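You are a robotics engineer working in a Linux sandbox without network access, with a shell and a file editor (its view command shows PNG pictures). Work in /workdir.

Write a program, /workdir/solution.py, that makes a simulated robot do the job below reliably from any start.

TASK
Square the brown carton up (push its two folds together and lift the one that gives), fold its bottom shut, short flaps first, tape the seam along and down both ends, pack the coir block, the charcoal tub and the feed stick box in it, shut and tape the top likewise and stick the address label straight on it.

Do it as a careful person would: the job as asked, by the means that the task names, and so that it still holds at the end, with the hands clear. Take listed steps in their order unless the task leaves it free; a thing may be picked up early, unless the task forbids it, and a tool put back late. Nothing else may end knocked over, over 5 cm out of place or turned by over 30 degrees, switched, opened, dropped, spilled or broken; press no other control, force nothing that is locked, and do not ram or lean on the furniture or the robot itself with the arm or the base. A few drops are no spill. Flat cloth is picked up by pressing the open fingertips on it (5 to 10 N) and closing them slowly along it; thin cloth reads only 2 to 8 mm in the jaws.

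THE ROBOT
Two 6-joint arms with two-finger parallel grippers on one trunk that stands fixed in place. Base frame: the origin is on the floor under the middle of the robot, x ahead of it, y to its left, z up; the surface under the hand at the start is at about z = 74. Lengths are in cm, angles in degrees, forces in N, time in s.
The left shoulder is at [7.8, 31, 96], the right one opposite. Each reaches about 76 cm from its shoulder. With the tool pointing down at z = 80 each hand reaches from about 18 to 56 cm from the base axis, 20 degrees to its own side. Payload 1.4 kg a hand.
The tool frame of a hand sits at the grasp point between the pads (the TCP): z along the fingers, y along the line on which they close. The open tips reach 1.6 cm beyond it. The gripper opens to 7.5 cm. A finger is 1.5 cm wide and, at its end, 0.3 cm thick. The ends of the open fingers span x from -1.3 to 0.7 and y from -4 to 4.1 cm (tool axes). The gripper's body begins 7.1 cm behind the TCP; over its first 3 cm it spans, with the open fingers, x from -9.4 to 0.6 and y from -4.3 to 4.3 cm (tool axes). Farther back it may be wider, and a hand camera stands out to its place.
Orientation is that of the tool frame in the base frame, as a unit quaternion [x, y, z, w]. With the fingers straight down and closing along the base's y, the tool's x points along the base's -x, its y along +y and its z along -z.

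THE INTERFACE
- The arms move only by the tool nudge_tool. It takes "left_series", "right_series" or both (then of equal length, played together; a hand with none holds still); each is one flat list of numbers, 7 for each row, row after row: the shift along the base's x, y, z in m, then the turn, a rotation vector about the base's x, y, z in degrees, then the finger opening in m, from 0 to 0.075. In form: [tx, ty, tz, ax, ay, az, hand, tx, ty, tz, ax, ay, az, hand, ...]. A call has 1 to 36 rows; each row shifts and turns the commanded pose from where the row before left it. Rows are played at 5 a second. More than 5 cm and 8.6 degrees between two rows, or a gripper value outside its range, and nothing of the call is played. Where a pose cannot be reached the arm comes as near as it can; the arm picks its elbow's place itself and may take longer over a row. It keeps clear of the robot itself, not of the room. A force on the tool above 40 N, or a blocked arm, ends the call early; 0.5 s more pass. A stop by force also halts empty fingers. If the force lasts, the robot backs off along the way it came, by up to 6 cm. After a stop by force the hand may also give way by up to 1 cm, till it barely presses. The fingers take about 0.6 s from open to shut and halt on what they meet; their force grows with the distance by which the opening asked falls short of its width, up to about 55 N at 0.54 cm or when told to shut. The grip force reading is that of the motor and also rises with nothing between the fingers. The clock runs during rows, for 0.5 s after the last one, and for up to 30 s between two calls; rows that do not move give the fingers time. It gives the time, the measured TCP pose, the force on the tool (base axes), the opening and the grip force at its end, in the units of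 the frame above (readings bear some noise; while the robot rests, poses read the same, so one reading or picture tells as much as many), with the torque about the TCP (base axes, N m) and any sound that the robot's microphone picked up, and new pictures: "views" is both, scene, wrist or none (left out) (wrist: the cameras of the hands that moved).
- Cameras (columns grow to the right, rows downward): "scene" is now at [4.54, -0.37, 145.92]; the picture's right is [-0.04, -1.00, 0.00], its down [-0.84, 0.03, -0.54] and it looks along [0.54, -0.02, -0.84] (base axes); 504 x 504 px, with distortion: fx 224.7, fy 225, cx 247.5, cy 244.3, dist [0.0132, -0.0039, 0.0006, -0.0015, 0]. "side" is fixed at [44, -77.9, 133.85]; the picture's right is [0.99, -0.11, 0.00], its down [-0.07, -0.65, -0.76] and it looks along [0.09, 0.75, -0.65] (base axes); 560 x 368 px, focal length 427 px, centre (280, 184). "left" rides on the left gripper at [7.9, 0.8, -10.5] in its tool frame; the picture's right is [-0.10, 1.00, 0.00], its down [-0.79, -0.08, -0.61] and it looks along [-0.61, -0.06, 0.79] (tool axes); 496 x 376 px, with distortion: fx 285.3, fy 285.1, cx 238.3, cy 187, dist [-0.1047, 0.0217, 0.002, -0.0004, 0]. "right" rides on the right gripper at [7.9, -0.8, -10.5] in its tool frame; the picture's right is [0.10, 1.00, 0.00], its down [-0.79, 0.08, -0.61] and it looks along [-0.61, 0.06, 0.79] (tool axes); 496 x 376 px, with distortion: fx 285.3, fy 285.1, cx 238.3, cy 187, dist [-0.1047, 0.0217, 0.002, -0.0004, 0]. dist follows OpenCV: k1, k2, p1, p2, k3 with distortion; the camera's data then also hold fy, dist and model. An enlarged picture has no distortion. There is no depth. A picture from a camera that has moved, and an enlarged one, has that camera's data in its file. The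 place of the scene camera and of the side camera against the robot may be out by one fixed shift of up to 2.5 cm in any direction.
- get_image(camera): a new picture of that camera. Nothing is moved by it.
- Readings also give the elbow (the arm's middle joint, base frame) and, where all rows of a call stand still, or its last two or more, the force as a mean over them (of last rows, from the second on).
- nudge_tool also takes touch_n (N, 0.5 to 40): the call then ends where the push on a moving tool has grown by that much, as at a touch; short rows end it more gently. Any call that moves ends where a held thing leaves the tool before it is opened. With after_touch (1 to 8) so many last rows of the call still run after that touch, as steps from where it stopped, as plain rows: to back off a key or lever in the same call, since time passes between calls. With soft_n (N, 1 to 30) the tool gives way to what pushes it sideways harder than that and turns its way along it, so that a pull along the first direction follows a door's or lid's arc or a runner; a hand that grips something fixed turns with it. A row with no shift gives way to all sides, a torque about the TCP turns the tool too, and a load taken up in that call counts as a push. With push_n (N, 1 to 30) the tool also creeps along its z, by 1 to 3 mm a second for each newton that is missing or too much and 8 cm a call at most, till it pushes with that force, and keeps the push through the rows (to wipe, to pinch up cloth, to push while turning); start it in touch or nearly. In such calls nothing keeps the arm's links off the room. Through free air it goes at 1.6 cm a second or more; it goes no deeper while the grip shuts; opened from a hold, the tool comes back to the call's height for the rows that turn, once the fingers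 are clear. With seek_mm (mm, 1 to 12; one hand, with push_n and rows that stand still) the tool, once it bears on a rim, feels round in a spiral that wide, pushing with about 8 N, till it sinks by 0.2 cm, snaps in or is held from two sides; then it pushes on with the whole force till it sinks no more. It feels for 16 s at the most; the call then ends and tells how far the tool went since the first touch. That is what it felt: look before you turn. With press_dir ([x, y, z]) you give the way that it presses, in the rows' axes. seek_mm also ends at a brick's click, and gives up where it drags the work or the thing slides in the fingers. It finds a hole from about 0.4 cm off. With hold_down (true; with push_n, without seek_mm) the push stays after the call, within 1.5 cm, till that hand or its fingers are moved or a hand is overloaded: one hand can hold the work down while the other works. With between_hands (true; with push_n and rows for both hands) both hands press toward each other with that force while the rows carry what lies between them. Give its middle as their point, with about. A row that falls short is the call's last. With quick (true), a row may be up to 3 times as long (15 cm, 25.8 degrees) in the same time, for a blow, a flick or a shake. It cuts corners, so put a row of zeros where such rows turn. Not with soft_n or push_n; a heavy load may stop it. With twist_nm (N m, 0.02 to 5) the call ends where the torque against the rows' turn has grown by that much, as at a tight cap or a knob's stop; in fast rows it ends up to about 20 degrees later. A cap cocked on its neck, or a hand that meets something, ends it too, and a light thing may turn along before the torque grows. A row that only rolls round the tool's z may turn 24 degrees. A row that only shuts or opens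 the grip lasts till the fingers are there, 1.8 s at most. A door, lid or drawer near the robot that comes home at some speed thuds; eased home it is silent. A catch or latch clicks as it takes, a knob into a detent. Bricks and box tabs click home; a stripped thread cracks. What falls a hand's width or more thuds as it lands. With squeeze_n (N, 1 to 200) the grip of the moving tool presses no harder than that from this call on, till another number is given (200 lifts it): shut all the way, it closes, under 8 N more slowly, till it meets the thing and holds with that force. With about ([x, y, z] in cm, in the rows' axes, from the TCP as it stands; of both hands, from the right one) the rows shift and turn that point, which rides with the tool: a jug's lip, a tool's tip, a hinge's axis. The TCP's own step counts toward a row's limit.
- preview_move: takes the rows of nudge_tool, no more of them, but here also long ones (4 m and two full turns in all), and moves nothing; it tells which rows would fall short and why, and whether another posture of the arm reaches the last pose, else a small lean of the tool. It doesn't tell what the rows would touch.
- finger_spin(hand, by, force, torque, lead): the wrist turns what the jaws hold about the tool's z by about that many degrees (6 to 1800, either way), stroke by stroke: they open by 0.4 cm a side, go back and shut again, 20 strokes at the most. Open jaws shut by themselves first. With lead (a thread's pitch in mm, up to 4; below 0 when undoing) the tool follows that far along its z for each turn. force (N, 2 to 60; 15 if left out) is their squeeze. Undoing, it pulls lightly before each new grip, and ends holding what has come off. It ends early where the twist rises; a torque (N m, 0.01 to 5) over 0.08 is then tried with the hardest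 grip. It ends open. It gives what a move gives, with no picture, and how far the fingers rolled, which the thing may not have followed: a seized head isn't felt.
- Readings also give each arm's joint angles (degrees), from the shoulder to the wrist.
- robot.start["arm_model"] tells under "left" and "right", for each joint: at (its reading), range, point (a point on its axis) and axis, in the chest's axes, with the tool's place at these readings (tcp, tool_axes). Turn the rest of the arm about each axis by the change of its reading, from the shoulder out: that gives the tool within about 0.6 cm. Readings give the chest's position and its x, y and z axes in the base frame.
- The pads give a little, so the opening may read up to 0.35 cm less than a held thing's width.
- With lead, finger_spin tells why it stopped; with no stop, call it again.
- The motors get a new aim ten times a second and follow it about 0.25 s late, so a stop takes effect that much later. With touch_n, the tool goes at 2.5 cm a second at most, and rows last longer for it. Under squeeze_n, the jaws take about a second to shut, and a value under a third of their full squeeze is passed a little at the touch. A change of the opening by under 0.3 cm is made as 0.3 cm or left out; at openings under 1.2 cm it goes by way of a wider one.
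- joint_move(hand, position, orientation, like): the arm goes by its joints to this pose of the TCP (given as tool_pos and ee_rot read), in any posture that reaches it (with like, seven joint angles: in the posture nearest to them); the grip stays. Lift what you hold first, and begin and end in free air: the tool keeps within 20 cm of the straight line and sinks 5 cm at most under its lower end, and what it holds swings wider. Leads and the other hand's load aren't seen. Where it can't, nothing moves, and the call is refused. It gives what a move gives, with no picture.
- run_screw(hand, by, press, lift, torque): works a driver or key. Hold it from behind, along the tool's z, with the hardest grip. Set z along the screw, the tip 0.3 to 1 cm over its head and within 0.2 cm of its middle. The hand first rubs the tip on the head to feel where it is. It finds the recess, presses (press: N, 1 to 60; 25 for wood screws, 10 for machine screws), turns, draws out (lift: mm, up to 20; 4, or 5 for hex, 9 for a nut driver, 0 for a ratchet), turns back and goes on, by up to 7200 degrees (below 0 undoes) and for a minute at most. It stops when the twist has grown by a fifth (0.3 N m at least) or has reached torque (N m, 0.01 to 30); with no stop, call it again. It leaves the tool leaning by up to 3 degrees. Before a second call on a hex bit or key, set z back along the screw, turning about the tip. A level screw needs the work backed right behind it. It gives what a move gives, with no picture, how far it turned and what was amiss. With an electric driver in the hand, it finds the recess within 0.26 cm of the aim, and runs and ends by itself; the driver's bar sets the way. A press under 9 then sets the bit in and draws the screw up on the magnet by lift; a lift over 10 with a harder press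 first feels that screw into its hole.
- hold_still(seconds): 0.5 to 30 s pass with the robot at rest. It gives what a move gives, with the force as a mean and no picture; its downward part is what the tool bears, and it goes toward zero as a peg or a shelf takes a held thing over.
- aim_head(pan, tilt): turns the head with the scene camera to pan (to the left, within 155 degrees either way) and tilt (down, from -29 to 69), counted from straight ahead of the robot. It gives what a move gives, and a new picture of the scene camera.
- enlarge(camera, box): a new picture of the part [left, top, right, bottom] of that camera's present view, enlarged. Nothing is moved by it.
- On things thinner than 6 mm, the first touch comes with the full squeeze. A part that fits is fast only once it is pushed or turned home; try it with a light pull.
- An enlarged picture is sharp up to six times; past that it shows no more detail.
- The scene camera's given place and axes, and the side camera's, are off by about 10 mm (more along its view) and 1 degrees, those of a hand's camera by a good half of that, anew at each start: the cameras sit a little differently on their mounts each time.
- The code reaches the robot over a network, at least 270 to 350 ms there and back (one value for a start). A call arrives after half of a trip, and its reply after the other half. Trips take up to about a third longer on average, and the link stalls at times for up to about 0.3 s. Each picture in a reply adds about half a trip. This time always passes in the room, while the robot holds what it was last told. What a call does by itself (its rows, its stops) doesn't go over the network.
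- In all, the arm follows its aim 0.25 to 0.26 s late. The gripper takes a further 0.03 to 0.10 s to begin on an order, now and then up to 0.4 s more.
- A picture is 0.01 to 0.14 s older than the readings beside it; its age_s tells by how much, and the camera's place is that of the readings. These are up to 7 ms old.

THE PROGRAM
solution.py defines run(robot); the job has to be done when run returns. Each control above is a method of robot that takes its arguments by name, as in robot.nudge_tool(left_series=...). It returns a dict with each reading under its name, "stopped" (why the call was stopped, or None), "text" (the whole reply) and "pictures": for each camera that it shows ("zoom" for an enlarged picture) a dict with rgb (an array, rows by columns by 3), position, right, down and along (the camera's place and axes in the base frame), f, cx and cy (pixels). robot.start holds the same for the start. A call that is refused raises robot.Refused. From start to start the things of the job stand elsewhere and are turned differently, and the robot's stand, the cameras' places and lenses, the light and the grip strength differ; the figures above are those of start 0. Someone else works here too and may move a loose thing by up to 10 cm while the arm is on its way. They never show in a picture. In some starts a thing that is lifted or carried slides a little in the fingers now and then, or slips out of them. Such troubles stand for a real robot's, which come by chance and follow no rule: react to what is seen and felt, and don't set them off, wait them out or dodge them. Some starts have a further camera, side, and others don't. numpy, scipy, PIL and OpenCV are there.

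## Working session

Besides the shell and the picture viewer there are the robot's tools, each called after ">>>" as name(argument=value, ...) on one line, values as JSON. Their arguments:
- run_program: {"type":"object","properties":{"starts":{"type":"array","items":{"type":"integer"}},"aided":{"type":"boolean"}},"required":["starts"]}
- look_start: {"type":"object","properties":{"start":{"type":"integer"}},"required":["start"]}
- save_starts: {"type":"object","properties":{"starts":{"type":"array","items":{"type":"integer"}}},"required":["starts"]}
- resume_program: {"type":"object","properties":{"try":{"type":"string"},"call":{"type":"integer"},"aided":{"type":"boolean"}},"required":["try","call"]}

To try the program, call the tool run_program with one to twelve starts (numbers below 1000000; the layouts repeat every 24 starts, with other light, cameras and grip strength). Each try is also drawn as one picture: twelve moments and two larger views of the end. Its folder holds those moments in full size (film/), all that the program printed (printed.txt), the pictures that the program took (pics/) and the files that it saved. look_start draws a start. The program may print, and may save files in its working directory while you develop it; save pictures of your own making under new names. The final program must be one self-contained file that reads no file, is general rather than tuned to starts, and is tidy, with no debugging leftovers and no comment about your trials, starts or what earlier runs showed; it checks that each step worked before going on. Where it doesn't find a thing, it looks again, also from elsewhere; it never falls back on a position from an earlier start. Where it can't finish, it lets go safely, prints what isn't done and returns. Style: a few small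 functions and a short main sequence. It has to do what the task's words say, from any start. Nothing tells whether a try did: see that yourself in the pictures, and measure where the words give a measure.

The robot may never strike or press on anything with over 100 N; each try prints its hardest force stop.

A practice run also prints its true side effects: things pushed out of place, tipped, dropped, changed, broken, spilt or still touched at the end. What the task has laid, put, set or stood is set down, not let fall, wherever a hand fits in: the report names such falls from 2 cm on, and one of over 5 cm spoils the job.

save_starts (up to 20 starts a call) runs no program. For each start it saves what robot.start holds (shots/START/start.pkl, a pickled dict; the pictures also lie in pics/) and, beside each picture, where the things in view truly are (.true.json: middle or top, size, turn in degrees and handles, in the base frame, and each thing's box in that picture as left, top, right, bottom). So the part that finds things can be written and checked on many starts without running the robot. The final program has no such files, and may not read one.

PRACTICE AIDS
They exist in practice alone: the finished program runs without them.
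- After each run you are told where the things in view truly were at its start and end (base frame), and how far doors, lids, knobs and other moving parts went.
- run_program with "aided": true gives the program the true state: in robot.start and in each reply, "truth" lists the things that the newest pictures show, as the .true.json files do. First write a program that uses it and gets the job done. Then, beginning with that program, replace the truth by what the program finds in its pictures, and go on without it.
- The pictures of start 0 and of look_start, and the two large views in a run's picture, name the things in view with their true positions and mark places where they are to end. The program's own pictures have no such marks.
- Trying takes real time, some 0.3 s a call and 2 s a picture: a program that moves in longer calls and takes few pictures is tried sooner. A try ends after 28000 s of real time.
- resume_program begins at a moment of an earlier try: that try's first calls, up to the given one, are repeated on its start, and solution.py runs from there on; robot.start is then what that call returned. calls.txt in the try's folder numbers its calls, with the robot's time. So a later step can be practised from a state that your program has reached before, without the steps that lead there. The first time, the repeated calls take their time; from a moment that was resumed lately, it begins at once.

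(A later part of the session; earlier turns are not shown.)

```bash
cd /workdir; cat src/i_turn.py src/j_flaps.py src/y_main.py
```

```text
# ---------------------------------------------------------------- turning the carton over

def flap_grip(carton, flap, depth, along, skew, side):
    """The tool pose that pinches a flap at this depth from its crease, coming in its plane at a skew."""
    return carton.flap(*flap) @ Pose((depth, along, CARD / 2), tool_axes(-heading(skew), side * heading(skew + 90)))


def lying_place(job, place):
    return vec(max(49, job.edge + 15.5), place[1] + 3, 25)


def working_place(job):
    """Where the carton is to stand (x, y, yaw): with its seam in the gun's reach and room round it."""
    things, square = job.space.boxes(["carton", "table"]), Carton(Pose(), 90)

    def rooms(place):
        yield things.gaps(square.moved(*place, 90).balls()).min()
        yield things.gaps(square.moved(*lying_place(job, place), 180).balls()).min() + 3
    places = product(np.arange(max(42.5, job.edge + 13), 50.6, 1.5), range(-25, -14, 2), [30])
    return vec(*job.space.best(places, rooms, "make room for the carton",
                               lambda place: norm(np.subtract(place[:2], (43, -21))) / 3, 8, -1))


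def packing_place(job):
    """The working place, or one further right if that leaves too little room to take the goods."""
    goods = Boxes([box for name in SIZES for box in job.space.things[name]])
    gap = goods.gaps(Carton(Pose(), 90).moved(*job.place, 270).balls()).min()
    return job.place - Y * (7.5 - gap) * (gap < 4)


def stand_up(job, goal):
    """Raises the lying carton by its upper long flap until it stands on its top at goal (x, y, yaw)."""
    rig, space, carton, flap = job.rig, job.space, job.carton, ("back", BOTTOM)
    start = carton.stance()
    far = ((carton.corners() - carton.middle()) @ heading(start[2])).max()

    def pivoted(tip, lift, bend):
        middle = vec(*goal[:2], 0) + heading(goal[2]) * (7.8 * sin(tip) - far * cos(tip) - 7.8)
        return vec(*middle[:2], goal[2], tip, lift, bend)
    path = [carton.moved(*state[:5]).changed(flaps={flap: state[5]}) for state in (
        *np.linspace(vec(*start, 0, -25), pivoted(62, 0.7, -12), 8),
        pivoted(70, 0.3, -13), pivoted(80, 0, -13), pivoted(90, 0.1, -14), pivoted(90, 0, -4))]
    keys = [(path[k], job.around(path[k])) for k in (11, 0, 4, 7)]
    grip = lambda state, o: flap_grip(state, flap, 5.6, *o[1:])
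    entry = lambda o: Pose(grip(carton, o).pos, grip(path[0], o).axes)
    before = lambda o: drawn_back(entry(o), 3) + carton.flap(*flap).axes[:, 0] * 4
    after = lambda o: drawn_back(grip(path[-1], o), 3) + Z * 4

    def rooms(o):
        yield space.room(o[0], before(o), space.boxes(), 5)
        yield space.room(o[0], after(o), keys[0][1], 3)
        for state, boxes in keys:
            yield space.room(o[0], grip(state, o), boxes, 0.3, touch=(grip(state, o).pos, 7))
    options = product(SIDE, range(-8, 9, 4), range(-70, 71, 10), (1, -1))
    choice = space.best(options, rooms, "stand the carton up", lambda o: abs(o[1]) / 10 + abs(o[2]) / 100)
    hand = choice[0]
    job.park(other_hand(hand))
    space.travel(hand, before(choice), width=5)
    rig.move({hand: entry(choice)}, speed=1.5, rest=1)
    confirm_carton(job)
    rig.move({hand: grip(path[0], choice)}, speed=0.5, grip=SHUT)
    job.pinch(hand)
    rig.move({hand: [grip(state, choice) for state in path[1:8]]}, speed=1.5)
    rig.move({hand: [grip(state, choice) for state in path[8:]]}, speed=0.8, rest=2)
    rig.set_grip(hand, 3)
    rig.move({hand: after(choice)}, speed=1.5)
    job.expect(path[-1])


def walk(job, states, hinge, most_roll):
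    """Two fingertips take the carton by its end walls like a hinge and lead it through sixteen states."""
    rig, space, force = job.rig, job.space, 12 if job.taped else 5
    path = [job.carton.moved(*state) for state in states]
    keys = [(k, job.around(path[k])) for k in (0, 15, 7, 4, 11)]

    def pose(hand, axes, k, gap=0):
        state, rolled = path[k], min(states[k][3] - states[0][3], most_roll)
        out = state.pose.axes[:, 1] * SIDE[hand]
        point = state.pose @ hinge + out * (LENGTH / 2 + CARD + gap)
        return touching(point, rot(Z, states[k][2]) @ rot(Y, rolled) @ axes, out)
    turns = {}
    for hand, side in SIDE.items():
        rooms = lambda axes: (space.room(hand, pose(hand, axes, k, gap), boxes, SHUT,
                                         touch=(pose(hand, axes, k) @ TIP, 6)) for gap in (0, 2.5) for k, boxes in keys)
        turns[hand] = space.best(tips_first(tool_turns(75, 15, -Y * side), Y * side), rooms, "clamp the carton",
                                 lambda axes: 2 + 2 * side * axes[1, 2], least=-0.1)

    def clamp(steps, force, gap=0, **options):
        rig.move({hand: [job.press(hand, pose(hand, turns[hand], k, gap), -path[k].pose.axes[:, 1] * side * force)
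                         for k in steps] for hand, side in SIDE.items()}, **options)
    for hand in SIDE:
        space.travel(hand, pose(hand, turns[hand], 0, 2.5), width=SHUT)
    confirm_carton(job)
    clamp([0], 0, speed=0.8)
    clamp([0], force, speed=0.6, rest=1)
    clamp(range(1, 11), force, speed=2.5)
    clamp(range(11, 16), min(force, 8), speed=1.2, rest=1)
    clamp([15], 0, speed=0.6)
    clamp([15], 0, 2.5, speed=1)
    job.expect(path[-1])


def tip_over(job, goal):
    """Walks the carton over its far edge to goal (x, y, yaw)."""
    carton, start = job.carton, job.carton.stance()
    rest = 90 * round(start[3] / 90)
    hinge, balance = {90: (vec(-3.2, 0, 3.8), 37), 180: (vec(3.3, 0, 5.9), 42)}[rest]
    far, high = ((carton.corners() - carton.middle()) @ heading(start[2])).max(), carton.middle()[2] - TABLE

    def pivoted(tip, short=0.0):
        middle = vec(*goal[:2], 0) + heading(goal[2]) * (high * sin(tip) - far * cos(tip) - high - short)
        return vec(*middle[:2], goal[2], rest + tip, np.interp(tip - balance, (-5, 0, 12), (1.2, 1.2, 0)))
    walk(job, [*np.linspace(vec(*start, 0), pivoted(balance - 4, 3), 8), pivoted(balance, 1.5),
               *(pivoted(tip) for tip in np.linspace(balance + 6, 90, 7))], hinge, balance)


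def shift_to(job, goal):
    """Slides the standing carton to goal (x, y, yaw), unless it is near enough."""
    start = job.carton.stance()
    if norm(start[:2] - goal[:2]) > 3.5 or abs(start[2] - goal[2]) > 10:
        walk(job, np.linspace(vec(*start, 0), vec(*goal, start[3], 0), 16), vec(-1, 0, 7.8), 0)
        see_carton(job)


def turn_to(job, tip):
    """Turns the carton on until it is tipped by this much: 90 is bottom up, 270 upright."""
    for attempt in range(5):
        now = 90 * round(job.carton.stance()[3] / 90)
        if now == tip:
            return
        if not 0 <= now < tip:
            break
        if now == 0:
            square_up(job)
            job.place = working_place(job)
            stand_up(job, job.place)
        else:
            tip_over(job, lying_place(job, job.place) if now == 90 else packing_place(job))
        see_carton(job)
    raise Failed("the carton does not stand the right way up")


# ---------------------------------------------------------------- folding the flaps

def crease(job, flap):
    """Pinches one flap and bends it inwards as far as the hand can follow."""
    rig, space, carton = job.rig, job.space, job.carton
    long, start = flap[0] in LONG, carton.flaps[flap]
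    angles = (82, 78, 74, 70) if long else (55, 50, 45, 40)
    alongs, skews = ((9.5, 8, 5, 0), range(-90, 91, 10)) if long else ((4, 2, 0, -2), range(-40, 41, 10))
    at = lambda angle: carton.changed(flaps={flap: angle})
    grip = lambda o, angle: flap_grip(at(angle), flap, 6, o[2] * np.sign(o[3]), *o[3:])
    itself, others = Boxes([carton.panels()[flap]]), job.around(carton, without=[flap])

    def rooms(o):
        for angle in np.linspace(o[1], start, 8):
            yield space.room(o[0], grip(o, angle), others, 0.3, touch=(grip(o, angle).pos, 2.5))
        yield itself.gaps(carried(grip(o, start), PALM)).min()
        yield itself.gaps(carried(drawn_back(grip(o, start), 4.5), hand_balls(SHUT))).min() + 1
        for angle, back in product((start, 0.52 * o[1]), (4.5, 2)):
            yield space.room(o[0], drawn_back(grip(o, angle), back), others, 3) + 0.5
    choice = space.best(product(SIDE, angles, alongs, skews, (1, -1)), rooms, "fold a flap",
                        lambda o: (angles[0] - o[1]) / 20 + abs(o[3]) / 150, enough=1.5)
    hand, most = choice[:2]
    job.park(other_hand(hand))
    space.travel(hand, drawn_back(grip(choice, start), 4.5), width=3)
    confirm_carton(job)
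    rig.move({hand: grip(choice, start)}, speed=1.5)
    job.pinch(hand)
    rig.move({hand: [grip(choice, angle) for angle in np.linspace(start, most, 9)[1:]]}, speed=1.2, rest=2)
    rig.move({hand: [grip(choice, angle) for angle in np.linspace(most, 0.52 * most, 4)[1:]]}, speed=1.2)
    rig.set_grip(hand, 2)
    rig.move({hand: drawn_back(grip(choice, 0.52 * most), 4.5)}, speed=1.5)
    job.expect(at(0.5 * most))
    see_carton(job)


def push_flaps(job, walls, end):
    """Both hands push two facing flaps in at once, so that the carton stays where it is."""
    rig, space, carton = job.rig, job.space, job.carton
    if walls == LONG:
        walls = sorted(LONG, key=lambda wall: -carton.wall(wall).axes[0, 2])
    depth, aside, most, force = (6, 0, 108, 0) if walls == SHORT else (5.3, 1.3, 95, 9)
    flaps = {hand: (wall, end) for hand, wall in zip(SIDE, walls)}
    at = lambda angle: carton.changed(flaps={flap: angle for flap in flaps.values()})
    start, turns = min(carton.flaps[flap] for flap in flaps.values()), {}

    def tip(hand, angle, axes, gap=0):
        point = carton.flap(*flaps[hand], angle) @ vec(depth, 0, CARD + 0.25 + gap)
        return placed(point + carton.pose.axes[:, 1] * SIDE[hand] * aside, axes, TIP)
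    for hand in SIDE:
        fence = Pose(carton.middle(), carton.pose.axes) @ Pose(-Y * SIDE[hand] * 10), vec(30, 10, 15)
        keys = [(angle, job.around(at(angle), more=[fence])) for angle in np.linspace(most - 8, start - 15, 6)]
        rooms = lambda axes: (space.room(hand, tip(hand, angle, axes), boxes, SHUT,
                                         touch=(tip(hand, angle, axes) @ TIP, 4)) for angle, boxes in keys)
        turns[hand] = space.best(tool_turns(72, 12), rooms, "push a flap in", lambda axes: 1 + axes[2, 2], 1.5, -0.2)
    for hand in SIDE:
        space.travel(hand, tip(hand, start - 15, turns[hand], 0.4), width=SHUT)
    confirm_carton(job)
    push = lambda hand, angle: job.press(hand, tip(hand, angle, turns[hand]), carton.flap(*flaps[hand], angle).axes[:, 2]
                                         * np.interp(angle, (start, most), (0, -force)))
    rig.move({hand: [push(hand, angle) for angle in np.linspace(start - 10, most, 15)] for hand in SIDE}, speed=0.8, rest=4)
    rig.move({hand: [tip(hand, angle, turns[hand]) for angle in np.linspace(most, 30, 6)] for hand in SIDE}, speed=1.5)
    job.expect(at(0.6 * most - 11))
    see_carton(job)


def overbend(job, flap):
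    """Squeezes a short flap down against its own wall, so that it springs back to about level."""
    rig, space, carton = job.rig, job.space, job.carton
    up, out = carton.pose.axes[:, 0] * flap[1], carton.wall(flap[0]).axes[:, 2]
    across, depth, span, most = cross(up, out), 3.3, 5.3, 146

    def way(o):
        """Down with the outer fingertip well clear of the wall, then in until it is beside it."""
        _, tilt, lean, side, along = o
        axes = rot(across, lean) @ rot(out, tilt) @ tool_axes(-up, across * side)
        inner = TIP - Y * np.sign(axes[:, 1] @ out) * span / cos(lean) / 2
        passed = span * sin(lean) / cos(lean) - 1
        return [placed(carton.flap(*flap).pos + across * along - out * inward + up * height, axes, inner)
                for inward, height in (*zip(repeat(3.5), np.linspace(4.5, passed, 4)), (4.1, -1.6), (4.7, -depth))]
    others = job.around(carton, without=[flap, flap[0]])
    choice = space.best(product(SIDE, range(-40, 41, 8), range(0, 26, 5), (1, -1), (-4, -2, 0, 2, 4)),
                        lambda o: (space.room(o[0], pose, others, span) for pose in way(o)[::-1]),
                        "overbend a short flap", lambda o: abs(o[1]) / 80 + o[2] / 30 + abs(o[4]) / 10, enough=1.5)
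    hand, lean, poses = choice[0], choice[2], way(choice)
    job.park(other_hand(hand))
    space.travel(hand, poses[0], width=span / cos(lean))
    confirm_carton(job)
    if not rig.feel(hand, poses, 0.8, 18):
        raise Failed("the fingers did not get past the wall's edge")
    rig.set_grip(hand, ((depth * sin(180 - most) + CARD) / cos(180 - most) + CARD) / cos(lean), rest=4, squeeze_n=16)
    rig.wait(15)
    rig.set_grip(hand, span / cos(lean), squeeze_n=200)
    rig.move({hand: poses[::-1]}, speed=1.5)
    job.expect(carton.changed(flaps={flap: 90}))
    see_carton(job)


def fold_short_flaps(job, end):
    turn_to(job, 180 + 90 * end)
    flaps = [(wall, end) for wall in SHORT]
    least = lambda: min(job.carton.flaps[flap] for flap in flaps)
    for flap in flaps:
        if end == BOTTOM and job.carton.flaps[flap] < 12:
            crease(job, flap)
    if least() < 38:
        shift_to(job, job.place)
        push_flaps(job, SHORT, end)
    for flap in flaps:
        if 38 <= job.carton.flaps[flap] < 78:
            overbend(job, flap)
    if least() < 78:
        raise Failed("a short flap stands too high")


def fold_long_flaps(job, end):
    turn_to(job, 180 + 90 * end)
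    shift_to(job, job.place)
    flaps = [(wall, end) for wall in LONG]
    least = lambda: min(job.carton.flaps[flap] for flap in flaps)
    for flap in flaps:
        if job.carton.flaps[flap] < 22:
            crease(job, flap)
    if 22 <= least() < 38:
        push_flaps(job, LONG, end)
    if least() < 34:
        raise Failed("a long flap stands too high")


# ---------------------------------------------------------------- the job

def back_off(job):
    """After a step has failed: frees the hands, sets down what they hold and looks at the carton again."""
    rig = job.rig
    for hand in SIDE:
        name, grip = job.held.get(hand, (None, None))
        if name in KINDS and rig.set_grip(hand, SHUT, rest=3) < 1:
            lost = (rig.pose(hand) @ grip.inverse()).towards(job.places[name], 0.5)
            job.put(name, level(*lost.pos[:2], bearing(lost.axes[:, 0])))
            let_go(job, hand, 3)
        elif name is None and rig.width(hand) < 7:
            let_go(job, hand, min(OPEN, rig.width(hand) + 1.5))
        job.space.withdraw(hand)
    for hand, (name, _) in list(job.held.items()):
        if name == GUN:
            leave_gun(job, job.places[GUN])
        elif name in SIZES:
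            set_down(job, hand, job.places[name])
    job.park()
    if job.carton and job.seen.angle < 12 and job.carton.angle < 12:
        see_flat(job)
    elif job.carton:
        see_carton(job)


def attempt(job, step, *arguments):
    """Does a step, and after each trouble backs off and tries it anew; tells whether it got done."""
    for number in range(6):
        try:
            if number:
                back_off(job)
            step(job, *arguments)
            return True
        except (Failed, job.rig.robot.Refused) as trouble:
            print("Trouble: %s." % trouble)
    return False


STEPS = [("find the things", get_to_know),
         ("lay the tape gun ready", lay_gun_ready),
         ("square the carton up", square_up),
         ("stand it bottom up", turn_to, 90),
         ("fold the bottom's short flaps", fold_short_flaps, BOTTOM),
         ("fold the bottom's long flaps", fold_long_flaps, BOTTOM),
         ("tape the bottom", tape_seam, BOTTOM),
         ("turn the carton upright", turn_to, 270),
         ("pack the coir block", pack, COIR, 1),
         ("pack the feed stick box", pack, FEED, -1),
         ("pack the charcoal tub", pack, TUB, 1),
         ("fold the top's short flaps", fold_short_flaps, TOP),
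         ("fold the top's long flaps", fold_long_flaps, TOP),
         ("tape the top", tape_seam, TOP),
         ("put the tape gun back", put_gun_back),
         ("lay the label on", lay_label),
         ("press the label on", press_label)]


def give_up(job):
    """Sets down whatever is still held, frees the hands and puts the gun back, as far as that can be done."""
    rig = job.rig
    with suppress(Failed, rig.robot.Refused):
        back_off(job)
    for hand in list(job.held):
        with suppress(Failed, rig.robot.Refused):
            rig.feel(hand, [rig.aim(hand) + Z * (TABLE + 2 - rig.aim(hand).pos[2])], 1, 12)
            let_go(job, hand, OPEN)
            job.space.withdraw(hand)
    if GUN in job.turned:
        attempt(job, put_gun_back)


def run(robot):
    job = Job(robot)
    for number, (_, step, *arguments) in enumerate(STEPS):
        if not attempt(job, step, *arguments):
            give_up(job)
            print("Not done: %s." % "; ".join(what for what, *_ in STEPS[number:]))
            return
    print("The parcel is packed, taped and labelled.")
```

```bash
cd /workdir; ls -t tmp | head -20; cat tmp/e.py; cat m; cat tmp/all.sh; cat src/harness.py
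```

```text
e.py
e_map.py
e0.py
p2.py
a.png
t6.py
t5.py
edge.py
p1.py
f3.py
q.py
ev_13.pkl
ev_03.pkl
var3.py
ev_02.pkl
ev_01.pkl
ev.py
var2.py
var1.py
f2.py

def dry_hooks(g):
    st={'n':0}
    def seen(job): st['n']+=1; return st['n']>1
    g.update(tape_is_seen=lambda *a:True,label_is_seen=seen,bear_down=lambda job,pose,a,f:job.rig.move({'left':job.press('left',pose,-Z*25)}),extra=lambda job:0)
_tis=tape_is_seen
def tape_is_seen(job,seam):
    r=_tis(job,seam); log('    tape seen',r); return r
_bd=bear_down
def bear_down(job,pose,asked,force):
    n=job.rig.robot.n; _bd(job,pose,asked,force); log('    bear',job.rig.robot.n-n,'calls',job.rig.force('left').round(0))
def extra(job):
    if _LAST<16: return
    seam=seam_frame(job.carton,TOP); S=job.space
    for h,s in SIDE.items():
        tgt=seam@vec(0,11.3*s,-5); B=S.boxes(); O=S.other(h)
        opts=[(seam@vec(a,(11.3+d)*s,z),k) for a in(-8,0,8) for d in(14,20,25) for z in(8,14,20) for k in range(0,360,30)]
        P=lambda o: looking_pose(h,o[0],tgt,heading(o[1]))
        try:
            o=_best(opts,lambda o:[S.room(h,P(o),B,OPEN,O)],'look',lambda o:2-2*abs(unit(o[0]-tgt)@seam.axes[:,1]),3,2)
            S.travel(h,P(o),width=OPEN,rest=1); TAG[0]='end'; job.rig.look(h); job.park(h)
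        except Failed as e: log('no look',e)

_roll=Strip.roll; _centre=Strip.centre
def _roll2(s,*p,**k):
    t=_roll(s,*p,**k); h=''.join(l for l in t.splitlines() if 'heard' in l); h=h.replace('heard:','').replace('rip','r').replace('snap','S').replace(' ','').replace(',','') or '.'
    s.txt=getattr(s,'txt','')+' '+h
    TRACE.append('      roll %s -> %s F%s %s'%(np.array(p[-1]).round(1),(s.aim.inverse()@(s.rig.pose('right')@(TAPING_GRIP.inverse()@ROLLER))).round(1),(s.rig.force('right')@s.seam.axes).round(0),h)); return t
def _centre2(s):
    a=s.aim.pos; _centre(s); d=(a-s.aim.pos)@s.seam.axes[:,0]; s.txt+=' [%+.1f]'%d if d else ' [?]'; TRACE.append('      centre %.2f'%d)
Strip.roll=_roll2; Strip.centre=_centre2
_cut=Strip.cut
def _cut2(s):
    s.txt+=' |'; _cut(s); log('    strip',s.txt)
Strip.cut=_cut2
_mv=Rig.move
def _mv2(s,ways,*a,**k):
    jam=_sys._getframe(1).f_code.co_name=='push_flaps' and k.get('rest')==4 and _sys._getframe(1).f_locals['force']==0
    try: return _mv(s,ways,*a,**k)
    finally:
        if jam and not globals().get('DRY') and (s.state['stopped'] or max(norm(s.force(h)) for h in SIDE)>14):
            log('    JAM',[s.force(h).round(0) for h in SIDE]); t=TAG[0]; TAG[0]='jam'; s.zoom(around_point(JOB[0].carton.middle()+Z*5,14)); s.look('left'); s.look('right'); TAG[0]=t
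Rig.move=_mv2
#!/usr/bin/env python3
"""m FIRST-LAST [RUN] [+once] : builds solution.py = src/[a-y]_*.py + dev1 + tmp/e.py + harness; with RUN resumes from its ck_(FIRST-1)"""
import sys,glob,os,pickle,pickletools
os.chdir('/workdir'); fl=[x for x in sys.argv[1:] if x[0]=='+']; a=[x for x in sys.argv[1:] if x[0]!='+']
src=''.join(open(f).read() for f in sorted(glob.glob('src/[a-y]_*.py'))+['src/dev1.py','tmp/e.py'])
res=None; first,last=map(int,a[0].split('-'))
if len(a)>1:
    runs=[r for r in sorted(glob.glob('/workdir/runs/'+(a[1] if '_' in a[1] else a[1]+'*'))) if os.path.exists(r+'/ck_%d.pkl'%(first-1))]
    res=runs[-1]+'/ck_%d.pkl'%(first-1)
    n=next(arg for op,arg,_ in pickletools.genops(open(res,'rb')) if op.name.startswith('BININT'))
    print('resume',os.path.basename(runs[-1]),'call',n)
open('solution.py','w').write(src+'\n_FIRST,_LAST=%d,%d\n_RESUME=%r\n_ONCE=%r\n'%(first,last,res,'+once' in fl)+open('src/harness.py').read())
compile(open('solution.py').read(),'solution.py','exec')
#!/bin/bash
# dry run on all layouts
cd /workdir; seq 0 23 | xargs -P2 -I{} sh -c "OMP_NUM_THREADS=1 OPENBLAS_NUM_THREADS=1 python tmp/dry.py {} $* > /tmp/dry/o_{}.txt 2>&1"
for s in $(seq 0 23); do grep -v '^$' /tmp/dry/o_$s.txt | grep -v 'no take the \(coir\|feed\|char\)' | grep -v '^ *\(File\|\^\|~\|Trace\)' | cut -c1-200 | head -${N:-5}; done

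import pickle as _pk, traceback as _tb, types as _ty
class _Count:
    def __init__(s,robot,n,start): s._r=robot; s.n=n; s.start=start; s.Refused=robot.Refused
    def __getattr__(s,name):
        def call(**kw):
            s.n+=1; return getattr(s._r,name)(**kw)
        return call
def _reg():
    m=_ty.ModuleType('sol'); _sys.modules['sol']=m
    for k,v in list(globals().items()):
        if isinstance(v,type) and v.__module__ in(__name__,'builtins','sol') and k[0].isupper() and k!='Rotation':
            try: v.__module__='sol'; setattr(m,k,v)
            except TypeError: pass
def run(robot):
    _reg(); t0=time.time()
    if _RESUME:
        n,start,job=_pk.load(open(_RESUME,'rb')); r=_Count(robot,n,start); job.rig.robot=r; job.rig.state=robot.start if 'left_tool_pos' in robot.start else job.rig.state
    else:
        r=_Count(robot,0,robot.start); job=Job(r)
    if LABEL in job.places: _put(job,LABEL,job.places[LABEL])
    JOB[0]=job; end='ok'; k=-1
    globals()['print']=log
    try:
        for k in range(_FIRST,_LAST+1):
            what,step,*args=STEPS[k]; TAG[0]=str(k)
            if _ONCE: globals()[step.__name__](job,*args)
            elif not attempt(job,globals()[step.__name__],*args): raise Failed('gave up')
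            job.rig.robot=None; _pk.dump((r.n,r.start,job),open('ck_%d.pkl'%k,'wb')); job.rig.robot=r
            log('-- %d %s done, call %d, t %.0f, real %.0f'%(k,what,r.n,job.rig.state['t'],time.time()-t0))
        if 'extra' in globals(): extra(job)
    except Exception as e:
        end='FAILED %r'%e; log(_tb.format_exc()[-700:])
    del globals()['print']
    if not DRY: _pk.dump(VIEWS,open('views.pkl','wb'))
    open('log.txt','w').write('\n'.join(LOG)+'\n'); open('trace.txt','w').write('\n'.join(TRACE)+'\n')
    print('step',k,end,'troubles',sum(l.startswith('Trouble') for l in LOG),'real %.0f'%(time.time()-t0))
```

```bash
cd /workdir; cat runs/085_start10/log.txt | head -60; cat src/g_see.py
```

```text
90 yaw 24 x 41:  2/2 m17 s4  1/1 m20 s3  0/0 m23 s3  0/0 m24 s2  0/0 m23 s2
90 yaw 24 x 44:  0/0 m19 s6  0/0 m22 s5  0/0 m25 s5  0/0 m28 s5  0/0 m27 s4
90 yaw 24 x 47:  0/0 m18 s8  0/0 m24 s8  0/0 m27 s7  0/0 m31 s6  0/0 m31 s6
90 yaw 24 x 50:  0/0 m10 s10  0/0 m16 s9  0/0 m22 s9  0/0 m27 s8  0/0 m32 s7
90 yaw 30 x 41:  5/5 m13 s3  5/5 m16 s2  5/5 m19 s2  5/5 m23 s1  2/2 m26 s1
90 yaw 30 x 44:  5/5 m14 s6  5/5 m18 s5  4/4 m21 s4  1/1 m25 s3  0/0 m28 s3
90 yaw 30 x 47:  3/3 m 7 s8  3/3 m14 s7  1/1 m20 s6  0/0 m25 s5  0/0 m30 s5
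90 yaw 30 x 50:  1/1 m-1 s10  0/0 m 5 s9  0/0 m11 s8  0/0 m16 s7  0/0 m21 s6
90 yaw 36 x 41:  5/5 m10 s2  5/5 m13 s1  5/5 m16 s1  5/5 m19 s0  5/5 m23 s-0
90 yaw 36 x 44:  5/5 m 3 s5  5/5 m11 s4  5/5 m17 s3  5/5 m21 s2  5/5 m24 s2
90 yaw 36 x 47:  5/5 m-2 s8  5/5 m 3 s6  5/5 m 9 s6  5/5 m14 s4  5/5 m19 s4
90 yaw 36 x 50:  4/4 m-2 s10  5/5 m-2 s9  5/5 m-0 s7  5/5 m 5 s7  1/1 m 9 s6
90 yaw 42 x 41:  5/5 m-2 s4  5/5 m 7 s2  5/5 m13 s-1  5/5 m16 s-1  5/5 m19 s-1
90 yaw 42 x 44:  5/5 m-2 s6  5/5 m-0 s4  5/5 m 6 s2  5/5 m12 s2  5/5 m17 s1
90 yaw 42 x 47:  5/5 m-2 s8  5/5 m-2 s6  5/5 m-2 s5  5/5 m 3 s4  5/5 m 8 s3
90 yaw 42 x 50:  5/5 m-2 s10  5/5 m-2 s9  5/5 m-2 s8  5/5 m-2 s7  5/5 m-2 s6
270 yaw 24 x 41:  5/5 m14 s4  4/4 m19 s3  2/2 m23 s3  0/0 m24 s3  0/0 m23 s2
270 yaw 24 x 44:  0/0 m18 s4  0/0 m22 s4  0/0 m25 s5  0/0 m28 s4  0/0 m27 s4
270 yaw 24 x 47:  0/0 m20 s5  0/0 m24 s5  0/0 m27 s6  0/0 m31 s6  0/0 m31 s6
270 yaw 24 x 50:  0/0 m20 s6  0/0 m24 s6  0/0 m28 s7  0/0 m32 s7  0/0 m35 s7
270 yaw 30 x 41:  5/5 m10 s3  5/5 m14 s2  5/5 m19 s2  5/5 m23 s1  5/5 m26 s1
270 yaw 30 x 44:  5/5 m14 s4  5/5 m17 s4  5/5 m21 s4  5/5 m25 s3  2/2 m28 s3
270 yaw 30 x 47:  4/4 m15 s5  5/5 m18 s5  4/4 m22 s5  2/2 m26 s5  0/0 m30 s5
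270 yaw 30 x 50:  1/1 m11 s5  0/0 m17 s5  0/0 m22 s6  0/0 m26 s6  0/0 m30 s6
270 yaw 36 x 41:  5/5 m 7 s2  5/5 m10 s1  5/5 m14 s1  5/5 m18 s0  5/5 m23 s-0
270 yaw 36 x 44:  5/5 m 9 s4  5/5 m13 s4  5/5 m17 s3  5/5 m21 s2  5/5 m24 s2
270 yaw 36 x 47:  5/5 m 8 s4  5/5 m13 s4  5/5 m17 s4  5/5 m20 s4  5/5 m24 s4
270 yaw 36 x 50:  5/5 m-1 s5  5/5 m 6 s5  5/5 m12 s5  5/5 m17 s5  5/5 m21 s5
270 yaw 42 x 41:  5/5 m-1 s1  5/5 m 6 s1  5/5 m10 s-1  5/5 m14 s-1  5/5 m19 s-1
270 yaw 42 x 44:  5/5 m 0 s4  5/5 m 7 s4  5/5 m13 s2  5/5 m16 s2  5/5 m19 s1
270 yaw 42 x 47:  5/5 m-2 s4  5/5 m 3 s4  5/5 m10 s4  5/5 m15 s4  5/5 m19 s3
270 yaw 42 x 50:  5/5 m-2 s5  5/5 m-2 s5  5/5 m 0 s5  5/5 m 5 s5  5/5 m10 s5
-- 0 find the things done, call 520, t 14, real 580


# ---------------------------------------------------------------- seeing the opened carton

class Likeness:
    """Rates a carton by how well its faces, drawn into a picture, meet the card's colour and the edges there."""

    def __init__(self, sight, table_from, shrink):
        self.view, self.shrink, eye = sight.view, shrink, sight.view.camera.pos
        small = lambda image: cv2.resize(np.float32(image), None, fx=1 / shrink, fy=1 / shrink, interpolation=cv2.INTER_AREA)
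        self.seen, self.per_cm = small(sight.seen) > 0.99, self.view.focal[0] / shrink / 70
        grid = np.moveaxis(np.indices(self.seen.shape)[::-1], 0, -1)
        self.rays = np.float32(self.view.rays((grid + 0.5) * shrink - 0.5))
        on_table = eye[0] + self.rays[..., 0] * (TABLE - eye[2]) / self.rays[..., 2] > table_from
        card = -small(np.max([sight.evidence[colour] for colour in ("plain", "yellow", "green")], 0))
        self.card = np.where(on_table & (small(sight.evidence["dark"]) < 0), card, card.clip(None, 0))
        bright = tints(self.view.rgb)[..., 2]
        self.lit = ((small(bright) - self.view.grey[2] + 0.42) / 0.2).clip(-1, 1) * (self.card > 0.3)
        fluting = (small(cv2.GaussianBlur(abs(bright - cv2.GaussianBlur(bright, (0, 0), 1.5)), (0, 0), 1)) - 0.03).clip(0)
        tint = cv2.GaussianBlur(small(tints(self.view.rgb) * (1.5, 1.5, 1)), (0, 0), 0.7)
        steps = [np.linalg.norm(np.roll(tint, 2, axis) - np.roll(tint, -1, axis), axis=2) + 2 * fluting for axis in (0, 1)]
        self.edges = [(step / (np.hypot(*steps) + 0.1) - 0.25) * self.seen / 3 for step in steps]

    def draw(self, carton):
        """The number of the panel that is seen at each pixel."""
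        faces, depths = np.zeros(self.seen.shape, np.uint8), np.full(self.seen.shape, 1e3, np.float32)
        boxes, camera = carton.boxes(), self.view.camera
        corners = np.array([pose @ (half * [(1, 1, 0), (1, -1, 0), (-1, -1, 0), (-1, 1, 0)]) for pose, half in boxes])
        pixels, ranges = (self.view.pixels(corners) + 0.5) / self.shrink - 0.5, (camera.inverse() @ corners)[..., 2]
        for number, (pose, _) in enumerate(boxes):
            low, high = (np.clip(end(pixels[number], 0), 0, min(faces.shape) - 1).astype(int) for end in (np.min, np.max))
            window = np.s_[low[1]:high[1] + 2, low[0]:high[0] + 2]
            inside = cv2.fillConvexPoly(0 * faces[window], np.int32((pixels[number] - low) * 16), 1, shift=4) > 0
            normal = np.float32(pose.axes[:, 2] / ((pose.pos - camera.pos) @ pose.axes[:, 2]))
            depth = 1 / (self.rays[window] @ normal).clip(*np.float32([1 / ranges[number].max(), 1 / ranges[number].min()]))
            inside &= depth < depths[window] - 0.02
            faces[window][inside], depths[window][inside] = number + 1, depth[inside]
        return faces

    def misshaded(self, carton, faces):
        """Where the brightness is not as it should be: outer faces that look upwards are bright, steep and inner ones dark."""
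        shades = [np.interp(pose.axes[2, 2], (0.05, 0.25, 0.72, 0.95), (-1, 0, 0, 1))
                  if (self.view.camera.pos - pose.pos) @ pose.axes[:, 2] > 0 else -1 for pose, _ in carton.boxes()]
        return (-np.float32([0] + shades)[faces] * self.lit).clip(0)

    def score(self, carton):
        faces = self.draw(carton)
        edges = sum(self.edges[axis][np.roll(faces, 2, axis) != np.roll(faces, -1, axis)].sum() for axis in (0, 1))
        filled = (self.card + 0.4 * abs(self.lit))[faces > 0].sum() - 0.8 * self.misshaded(carton, faces).sum()
        return filled / self.per_cm ** 2 + 2 * edges / self.per_cm

    def quality(self, carton):
        """Near 1 if card, rightly shaded, fills the carton's outline and ends there."""
        faces, band = self.draw(carton), np.ones((2 * int(self.per_cm) + 1,) * 2, np.uint8)
        inside = np.uint8(binary_fill_holes(faces))
        share = lambda part, wrong: (wrong[part > 0] > 0.3).sum() / (20 + (part * self.seen).sum())
        return (1 - share(inside - cv2.erode(inside, band), -self.card) - share(cv2.dilate(inside, band) - inside, self.card)
                - share(inside, self.misshaded(carton, faces)))


def climb(rate, carton, step, least_step, flaps=()):
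    """Tries small changes of the carton's place, its walls' angle and these flaps, and keeps what rates better."""
    random, best = np.random.default_rng(0), rate(carton)
    while step > least_step:
        change = step * random.normal(size=4 + len(flaps)) * (random.random(4 + len(flaps)) < 2 / (4 + len(flaps)))
        if change.any():
            trial = carton.changed(angle=np.clip(carton.angle + 5 * change[3], 2, 120),
                                   flaps={flap: carton.flaps[flap] + 10 * turn for flap, turn in zip(flaps, change[4:])})
            trial = trial.moved(*carton.stance() + change[:4] * (1, 1, 5, 0))
            score = rate(trial)
            carton, best, step = (trial, score, step) if score > best else (carton, best, step * 0.985)
    return carton


def fit_carton_to(coarse, fine, guess, shut):
    """Fits the carton's place, the angle of its walls and the flaps that show at its upper end."""
    end = {90: BOTTOM, 270: TOP}.get(90 * round(guess.stance()[3] / 90))
    walls = () if end in (None, *shut) else LONG + SHORT * all(guess.flaps[wall, end] < 20 for wall in LONG)
    flaps = [(wall, end) for wall in walls]
    doubt = lambda carton: sum(min(2.5, abs(carton.flaps[flap] - guess.flaps[flap]) / 8) for flap in flaps)
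    rough, exact = (lambda carton, likeness=likeness: likeness.score(carton) - doubt(carton) for likeness in (coarse, fine))
    carton = climb(rough, guess, 2, 0.2)
    for flap in flaps * 2:
        carton = max((carton.changed(flaps={flap: angle}) for angle in np.arange(-12, 103, 3.0)), key=exact)
        carton = climb(exact, carton, 0.25, 0.15)
    return climb(exact, carton, 0.4, 0.04, flaps)


def carton_likenesses(job, radius):
    view = job.rig.zoom(around_point(job.carton.middle(), radius))
    balls = np.vstack([job.space.balls(hand, job.rig.pose(hand)) for hand in SIDE])
    sight = Sight(view, covered(view, balls, [box for name in (COIR, GUN) for box in job.space.things.get(name, [])]))
    return Likeness(sight, job.edge, 3), Likeness(sight, job.edge, 1.5)


def other_guesses(job, coarse):
    """The likeliest states of a carton that is not as expected: moved, toppled, or not changed as it was meant to be."""
    states = [(job.carton, 0), (job.seen, 0)]
    if job.carton.stance()[3] < 45:
        states += [(job.carton.changed(angle=angle), 0) for angle in (2, 20, 40, 62, 86)]
    else:
        states += [(job.carton, -90), (job.carton, 90)]
    for state, toppled in states:
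        x, y, yaw, tip = state.stance()
        places = product(x + np.arange(-16, 17, 4), y + np.arange(-16, 17, 4), yaw + vec(-15, 0, 15))
        guess = max((state.moved(*place, 90 * round(tip / 90) + toppled) for place in places), key=coarse.score)
        guess = climb(coarse.score, guess, 2, 0.4)
        yield coarse.score(guess) - abs(toppled) / 6, guess


def carton_nearby(job):
    """The expected carton, or the same one elsewhere if the picture clearly says so; the hands may hide much of it."""
    coarse = carton_likenesses(job, 24)[0]
    carton = climb(coarse.score, job.carton, 3, 0.3)
    moved = abs(carton.corners() - job.carton.corners()).max() > 1.5
    return carton if moved and coarse.score(carton) > coarse.score(job.carton) + 25 else job.carton


def confirm_carton(job):
    if carton_nearby(job) is not job.carton:
        raise Failed("the carton was not under the hands")


def see_carton(job, shut=None):
    """Parks the hands and finds how the carton stands; they stay where they are if they hold one end shut."""
    if shut is None:
        job.expect(carton_nearby(job))
        job.park()
    coarse, fine = carton_likenesses(job, 21)
    carton = fit_carton_to(coarse, fine, job.carton, job.taped | {shut})
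    if fine.quality(carton) < 0.75 and shut is None:
        job.expect(max(other_guesses(job, carton_likenesses(job, 36)[0]), key=lambda guess: guess[0])[1])
        coarse, fine = carton_likenesses(job, 21)
        carton = fit_carton_to(coarse, fine, job.carton, job.taped)
    if fine.quality(carton) < 0.55:
        raise Failed("the carton is not to be made out")
    job.seen = carton
    job.expect(carton)
```

```bash
cd /workdir; cat tmp/p2.py; cat tmp/p1.py | head -60; cat tmp/sub.py; cat tmp/lay.py; cat src/dev1.py
```

```text
exec(open('/workdir/tmp/lay.py').read())
job=ck('084_start6',3); space=job.space; c0=job.carton; hand='right'; flap=('right',BOTTOM)
for st in((42,-20.7,31),(48,-25,30),(50,-17,30),(43,-25,24)):
  carton=c0.changed(angle=84,flaps={('left',BOTTOM):21,('right',BOTTOM):21,('back',BOTTOM):-5}).moved(*st,90); job.expect(carton); o=''
  at=lambda a:carton.changed(flaps={(w,BOTTOM):a for w in SHORT})
  for turns,rises in((tool_turns(72,12),(0,.2)),(tool_turns(84,12),(0,.2,.35))):
        def tip(angle,o): return placed(carton.flap(*flap,angle)@vec(6,0,CARD+.25),rot(carton.flap(*flap).axes[:,1],o[1]*(angle-100))@o[0],TIP)
        fence = Pose(carton.middle(), carton.pose.axes) @ Pose(-Y * SIDE[hand] * 10), vec(30, 10, 15)
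        keys = [(angle, job.around(at(angle), more=[fence])) for angle in np.linspace(100, 6, 6)]
        rooms=lambda o:(space.room(hand,tip(a,o),b,SHUT,touch=(tip(a,o)@TIP,4)) for a,b in keys)
        b=_best(product(turns,rises),rooms,'',lambda o:0,2.5,-1); print(st,_fmt(b),np.array(list(rooms(b))),tip(6,b).axes[:,2].round(1))
exec(open('/workdir/tmp/sub.py').read())
sub('src/g_look.py',"""        job.put(name, pose) if pose else locate(job, name, middle, 30)
""","""        locate(job, name, *((pose.pos, 14) if pose else (middle, 30)))
""")
def sub(f,a,b):
    f='/workdir/src/'+f if '/' not in f else f
    s=open(f).read(); assert s.count(a)==1,(f,a,s.count(a)); open(f,'w').write(s.replace(a,b))
exec(open('/workdir/tmp/ld.py').read())
import json
def truth(s):
    t={}
    for f in glob.glob(f'/workdir/shots/{s}/pics/*.true.json'):
        d=json.load(open(f)); d=d if isinstance(d,list) else d.get('things',d)
        for x in d: t[x['name']]=x
    return t
def start(s): return pickle.load(open(f'/workdir/shots/{s}/start.pkl','rb'))
def views(run): return pickle.load(open(glob.glob('/workdir/runs/%s/views.pkl'%run)[0],'rb'))
def dset(s): return views('07[01]_start%d'%s)
def tagged(V,tag): return [v for v in V if v.tag==tag]
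def mont(ims,cols,scale=1,out='/workdir/tmp/a.png'):
    ims=[cv2.resize(i if i.ndim==3 else cv2.cvtColor(i,cv2.COLOR_GRAY2RGB),None,fx=scale,fy=scale,interpolation=cv2.INTER_AREA) for i in ims]
    h=max(i.shape[0] for i in ims); w=max(i.shape[1] for i in ims); o=np.zeros((h*-(-len(ims)//cols),w*cols,3),np.uint8)
    for k,i in enumerate(ims): o[k//cols*h:k//cols*h+i.shape[0],k%cols*w:k%cols*w+i.shape[1]]=i
    cv2.imwrite(out,o[...,::-1])
import time, sys as _sys
np.set_printoptions(precision=2, suppress=True, linewidth=200)
DRY=False; VIEWS=[]; TAG=['']; LOG=[]; TRACE=[]; JOB=[None]
def log(*a): s=' '.join(str(x) for x in a); LOG.append(s); TRACE.append(s)
def tdict(r): return {t['name']:t for t in r.get('truth') or []}
def flat_truth(T):
    b=T['brown carton back wall']; yaw=bearing(-np.array(b['axis'])); c=np.array(b['centre'])+15*heading(yaw+90); return level(c[0],c[1],yaw)
TN={COIR:COIR,FEED:FEED,TUB:TUB,GUN:'green tape gun',LABEL:LABEL}
def thing_truth(n,t):
    x=t[TN[n]]; return level(*x['centre'][:2],x['yaw']+90*(n==LABEL),KINDS[n].z)
def box(c,h): return np.array([np.array(c)+vec(a,b,0)*h for a in(-1,1) for b in(-1,1)])
def ortho(view,origin,ex,ey,x0,x1,y0,y1,k=30,grid=True):
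    xs=np.arange(x0,x1,1/k); ys=np.arange(y1,y0,-1/k); P=origin+xs[None,:,None]*ex+ys[:,None,None]*ey
    px=view.pixels(P).astype(np.float32); im=cv2.remap(view.rgb,px[...,0],px[...,1],cv2.INTER_CUBIC).copy()
    if grid:
        for x in range(int(np.ceil(x0)),int(x1)+1):
            for y in range(int(np.ceil(y0)),int(y1)+1): cv2.circle(im,(int((x-x0)*k),int((y1-y)*k)),2 if x%5==0 and y%5==0 else 1,(255,0,0) if x and y else (0,255,0),-1)
    return im
Pose.__repr__=lambda p:'P(%.1f,%.1f,%.1f;%.0f)'%(*p.pos,bearing(p.axes[:,0]))
def caller(skip=('_mv2','move','feel','pinch','let_go','set_grip','touch','travel','park','_dbg','<lambda>','clamp','roll','_roll2','_v2','zoom','look','_view')):
    f=_sys._getframe(2); via=''
    while f.f_code.co_name in skip: via=f.f_code.co_name[:4]+'.'; f=f.f_back
    return '%s:%d %s'%(f.f_code.co_name,f.f_lineno,via)
def fit_carton(t,prior):
    c=prior.changed(); obs={}
    for n,x in t.items():
        if n.startswith('brown carton') and 'now' in x:
            w=n.split()[2:]
            if w[1]=='wall':
                c.angle=180-x['now'] if w[0]=='back' else x['now']; obs[w[0]]=x['centre']
            else:
                k=(w[0],BOTTOM if w[1]=='bottom' else TOP); c.flaps[k]=x['now']; obs[k]=x['centre']
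    if 'brown carton' in t: obs['front']=t['brown carton']['centre']
    c.err=9; c.obs=set(obs)
    if len(obs)<3: return c
    P=c.changed(pose=Pose()).panels(); a=np.array([P[k][0].pos for k in obs]); b=np.array(list(obs.values()))
    R=Rotation.align_vectors(b-b.mean(0),a-a.mean(0))[0].as_matrix(); c.pose=Pose(b.mean(0)-R@a.mean(0),R); c.err=abs(c.pose@a-b).max(); return c
def cstr(c):
    return 'C%s roll %.0f z %.1f ang %.0f '%(c.stance().round(1),np.degrees(c.pose.axes[2,1]),c.corners()[:,2].min()-TABLE,c.angle)+' '.join('%s%s=%.0f'%(k[0][0],'bt'[k[1]>0],a) for k,a in sorted(c.flaps.items(),key=lambda i:i[0][::-1]) if abs(a)>1.5 and k in getattr(c,'obs',[k]))
_play=Rig._play
def _dbg(s,series,options):
    who=caller(); stop=_play(s,series,options); st=s.state; o='  #%d t%.0f %s'%(s.robot.n,st['t'],who)
    for h in series:
        p=s.pose(h); o+=' %s tip%s lag%s F%s w%.2f'%(h[0].upper(),(p@TIP).round(1),(p@TIP-s.aim(h)@TIP).round(1),s.force(h).round(0),s.width(h))
    o+=''.join(' ['+l[:60]+']' for l in st['text'].split('\n') if 'heard' in l)
    t=tdict(st)
    if t and getattr(JOB[0],'carton',None):
        c=fit_carton(t,JOB[0].carton)
        if c.err<9: o+='\n         '+cstr(c)
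        for h,(n,g) in JOB[0].held.items():
            if TN.get(n) in t: o+=' | %s in hand %s'%(n[:4],((s.pose(h)@g.inverse()).inverse()@t[TN[n]]['centre']).round(1))
    TRACE.append(o)
    if (stop or 'out of reach' in st['text']) and 'touc' not in who:
        log('  !! #%d %s'%(s.robot.n,who),[l[:170] for l in st['text'].split('\n') if 'reach' in l or l.startswith('stopped')])
    return stop
Rig._play=_dbg
def why(S,h,pose,boxes,width,other=None):
    q,m=S.rig.arms[h].joints(pose); b=S.balls(h,pose,width,q); g=boxes.gaps(b)
    return 'q%s m%.0f box%.1f@%d stand%.1f'%(q.round(0),m,g.min(),g.argmin(),S.stand.gaps(b[:-2]).min())+('' if other is None else ' other%.1f'%ball_gap(b,other))
_best=Space.best
def _fmt(o): return ' '.join(str((x[:,2].round(1),x[:,0].round(1)) if getattr(x,'shape',0)==(3,3) else _fmt(x) if isinstance(x,tuple) else round(float(x),2) if isinstance(x,(float,np.floating)) else x) for x in (o if isinstance(o,tuple) else [o]))
def _best2(options,rooms,what,*a,**k):
    options=list(options); t0=time.process_time()
    try:
        o=_best(options,rooms,what,*a,**k)
        log('   >',what,_fmt(o),'room %.1f'%min(rooms(o)),'%.0fs'%(time.process_time()-t0)); return o
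    except Failed:
        R=sorted([(-min(r),i,r) for i in range(0,len(options),1+len(options)//400) for r in [list(rooms(options[i]))]])
        for _,i,r in R[:2]: log('   no',what,_fmt(options[i]),np.array(r))
        if not R: log('   no options',what)
        raise
Space.best=staticmethod(_best2)
_v=Rig._view
def _v2(s,camera,reply,name):
    v=_v(s,camera,reply,name); v.truth=tdict(reply); v.tag=TAG[0]+' '+caller(); v.call=s.robot.n; job=JOB[0]
    v.prior=getattr(job,'carton',None); v.places=dict(job.places); v.held=dict(job.held); v.hands={h:s.pose(h) for h in SIDE}
    v.balls=np.vstack([job.space.balls(h,s.pose(h)) for h in SIDE]); VIEWS.append(v); return v
Rig._view=_v2
def sidezoom(rig,centre,half):
    r=rig.robot
    if 'side' not in r.start['pictures']: return {}
    v=View(r.start['pictures']['side']); p=v.pixels(centre); k=half*v.focal[0]/norm(centre-v.camera.pos); kx=k*560/368
    return tdict(r.enlarge(camera='side',box=[float(max(0,p[0]-kx)),float(max(0,p[1]-k)),float(min(560,p[0]+kx)),float(min(368,p[1]+k))]))
_put=Job.put
def _put2(job,n,pose):
    _put(job,n,pose); t=VIEWS[-1].truth if VIEWS else {}; who=caller(())
    if TN[n] in t and who.split(':')[0] in('locate','confirm','look_round'):
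        T=thing_truth(n,t); log('    %s %s %s err %s %.0f'%(who,n[:6],pose,(pose.pos-T.pos)[:2].round(1),wrap(bearing(pose.axes[:,0])-bearing(T.axes[:,0]),180)*(n!=TUB)))
Job.put=_put2
_la=look_again
def look_again(job,view,kind,before):
    p=_la(job,view,kind,before)
    if p is None or kind is FLAT: log('    again',before,p)
    return p
def true_carton(job,v):
    t=dict(v.truth)
    if t and len([n for n in t if n.startswith('brown carton')])<7: t.update(sidezoom(job.rig,job.carton.middle(),20))
    v.true=fit_carton(t,job.carton); return v.true
def cdiff(c,t):
    if t.err>1: return 'no truth'
    fl=[k for k in c.flaps if k in t.obs and abs(c.flaps[k]-t.flaps[k])>3]
    return 'err %s ang %+.0f '%((c.stance()-t.stance()).round(1),c.angle-t.angle)+' '.join('%s%s %.0f/%.0f'%(k[0][0],'bt'[k[1]>0],c.flaps[k],t.flaps[k]) for k in fl)
_cl=carton_likenesses; _LK=[]
def carton_likenesses(job,radius):
    _LK.append(_cl(job,radius)); return _LK[-1]
_see=see_carton
def see_carton(job,shut=None):
    _LK.clear()
    try: _see(job,shut)
    finally:
        if _LK:
            f=_LK[-1][1]; f.view.fit=job.carton
            log('    saw',cstr(job.carton),'q%.2f'%f.quality(job.carton),'SEARCHED'*(len(_LK)>3),cdiff(job.carton,true_carton(job,f.view)))
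_cc=confirm_carton
def confirm_carton(job):
    try: _cc(job)
    except Failed:
        c=_LK[-1][0]; c.view.true=fit_carton(c.view.truth,job.carton); log('    confirm failed',cdiff(job.carton,c.view.true)); raise
```

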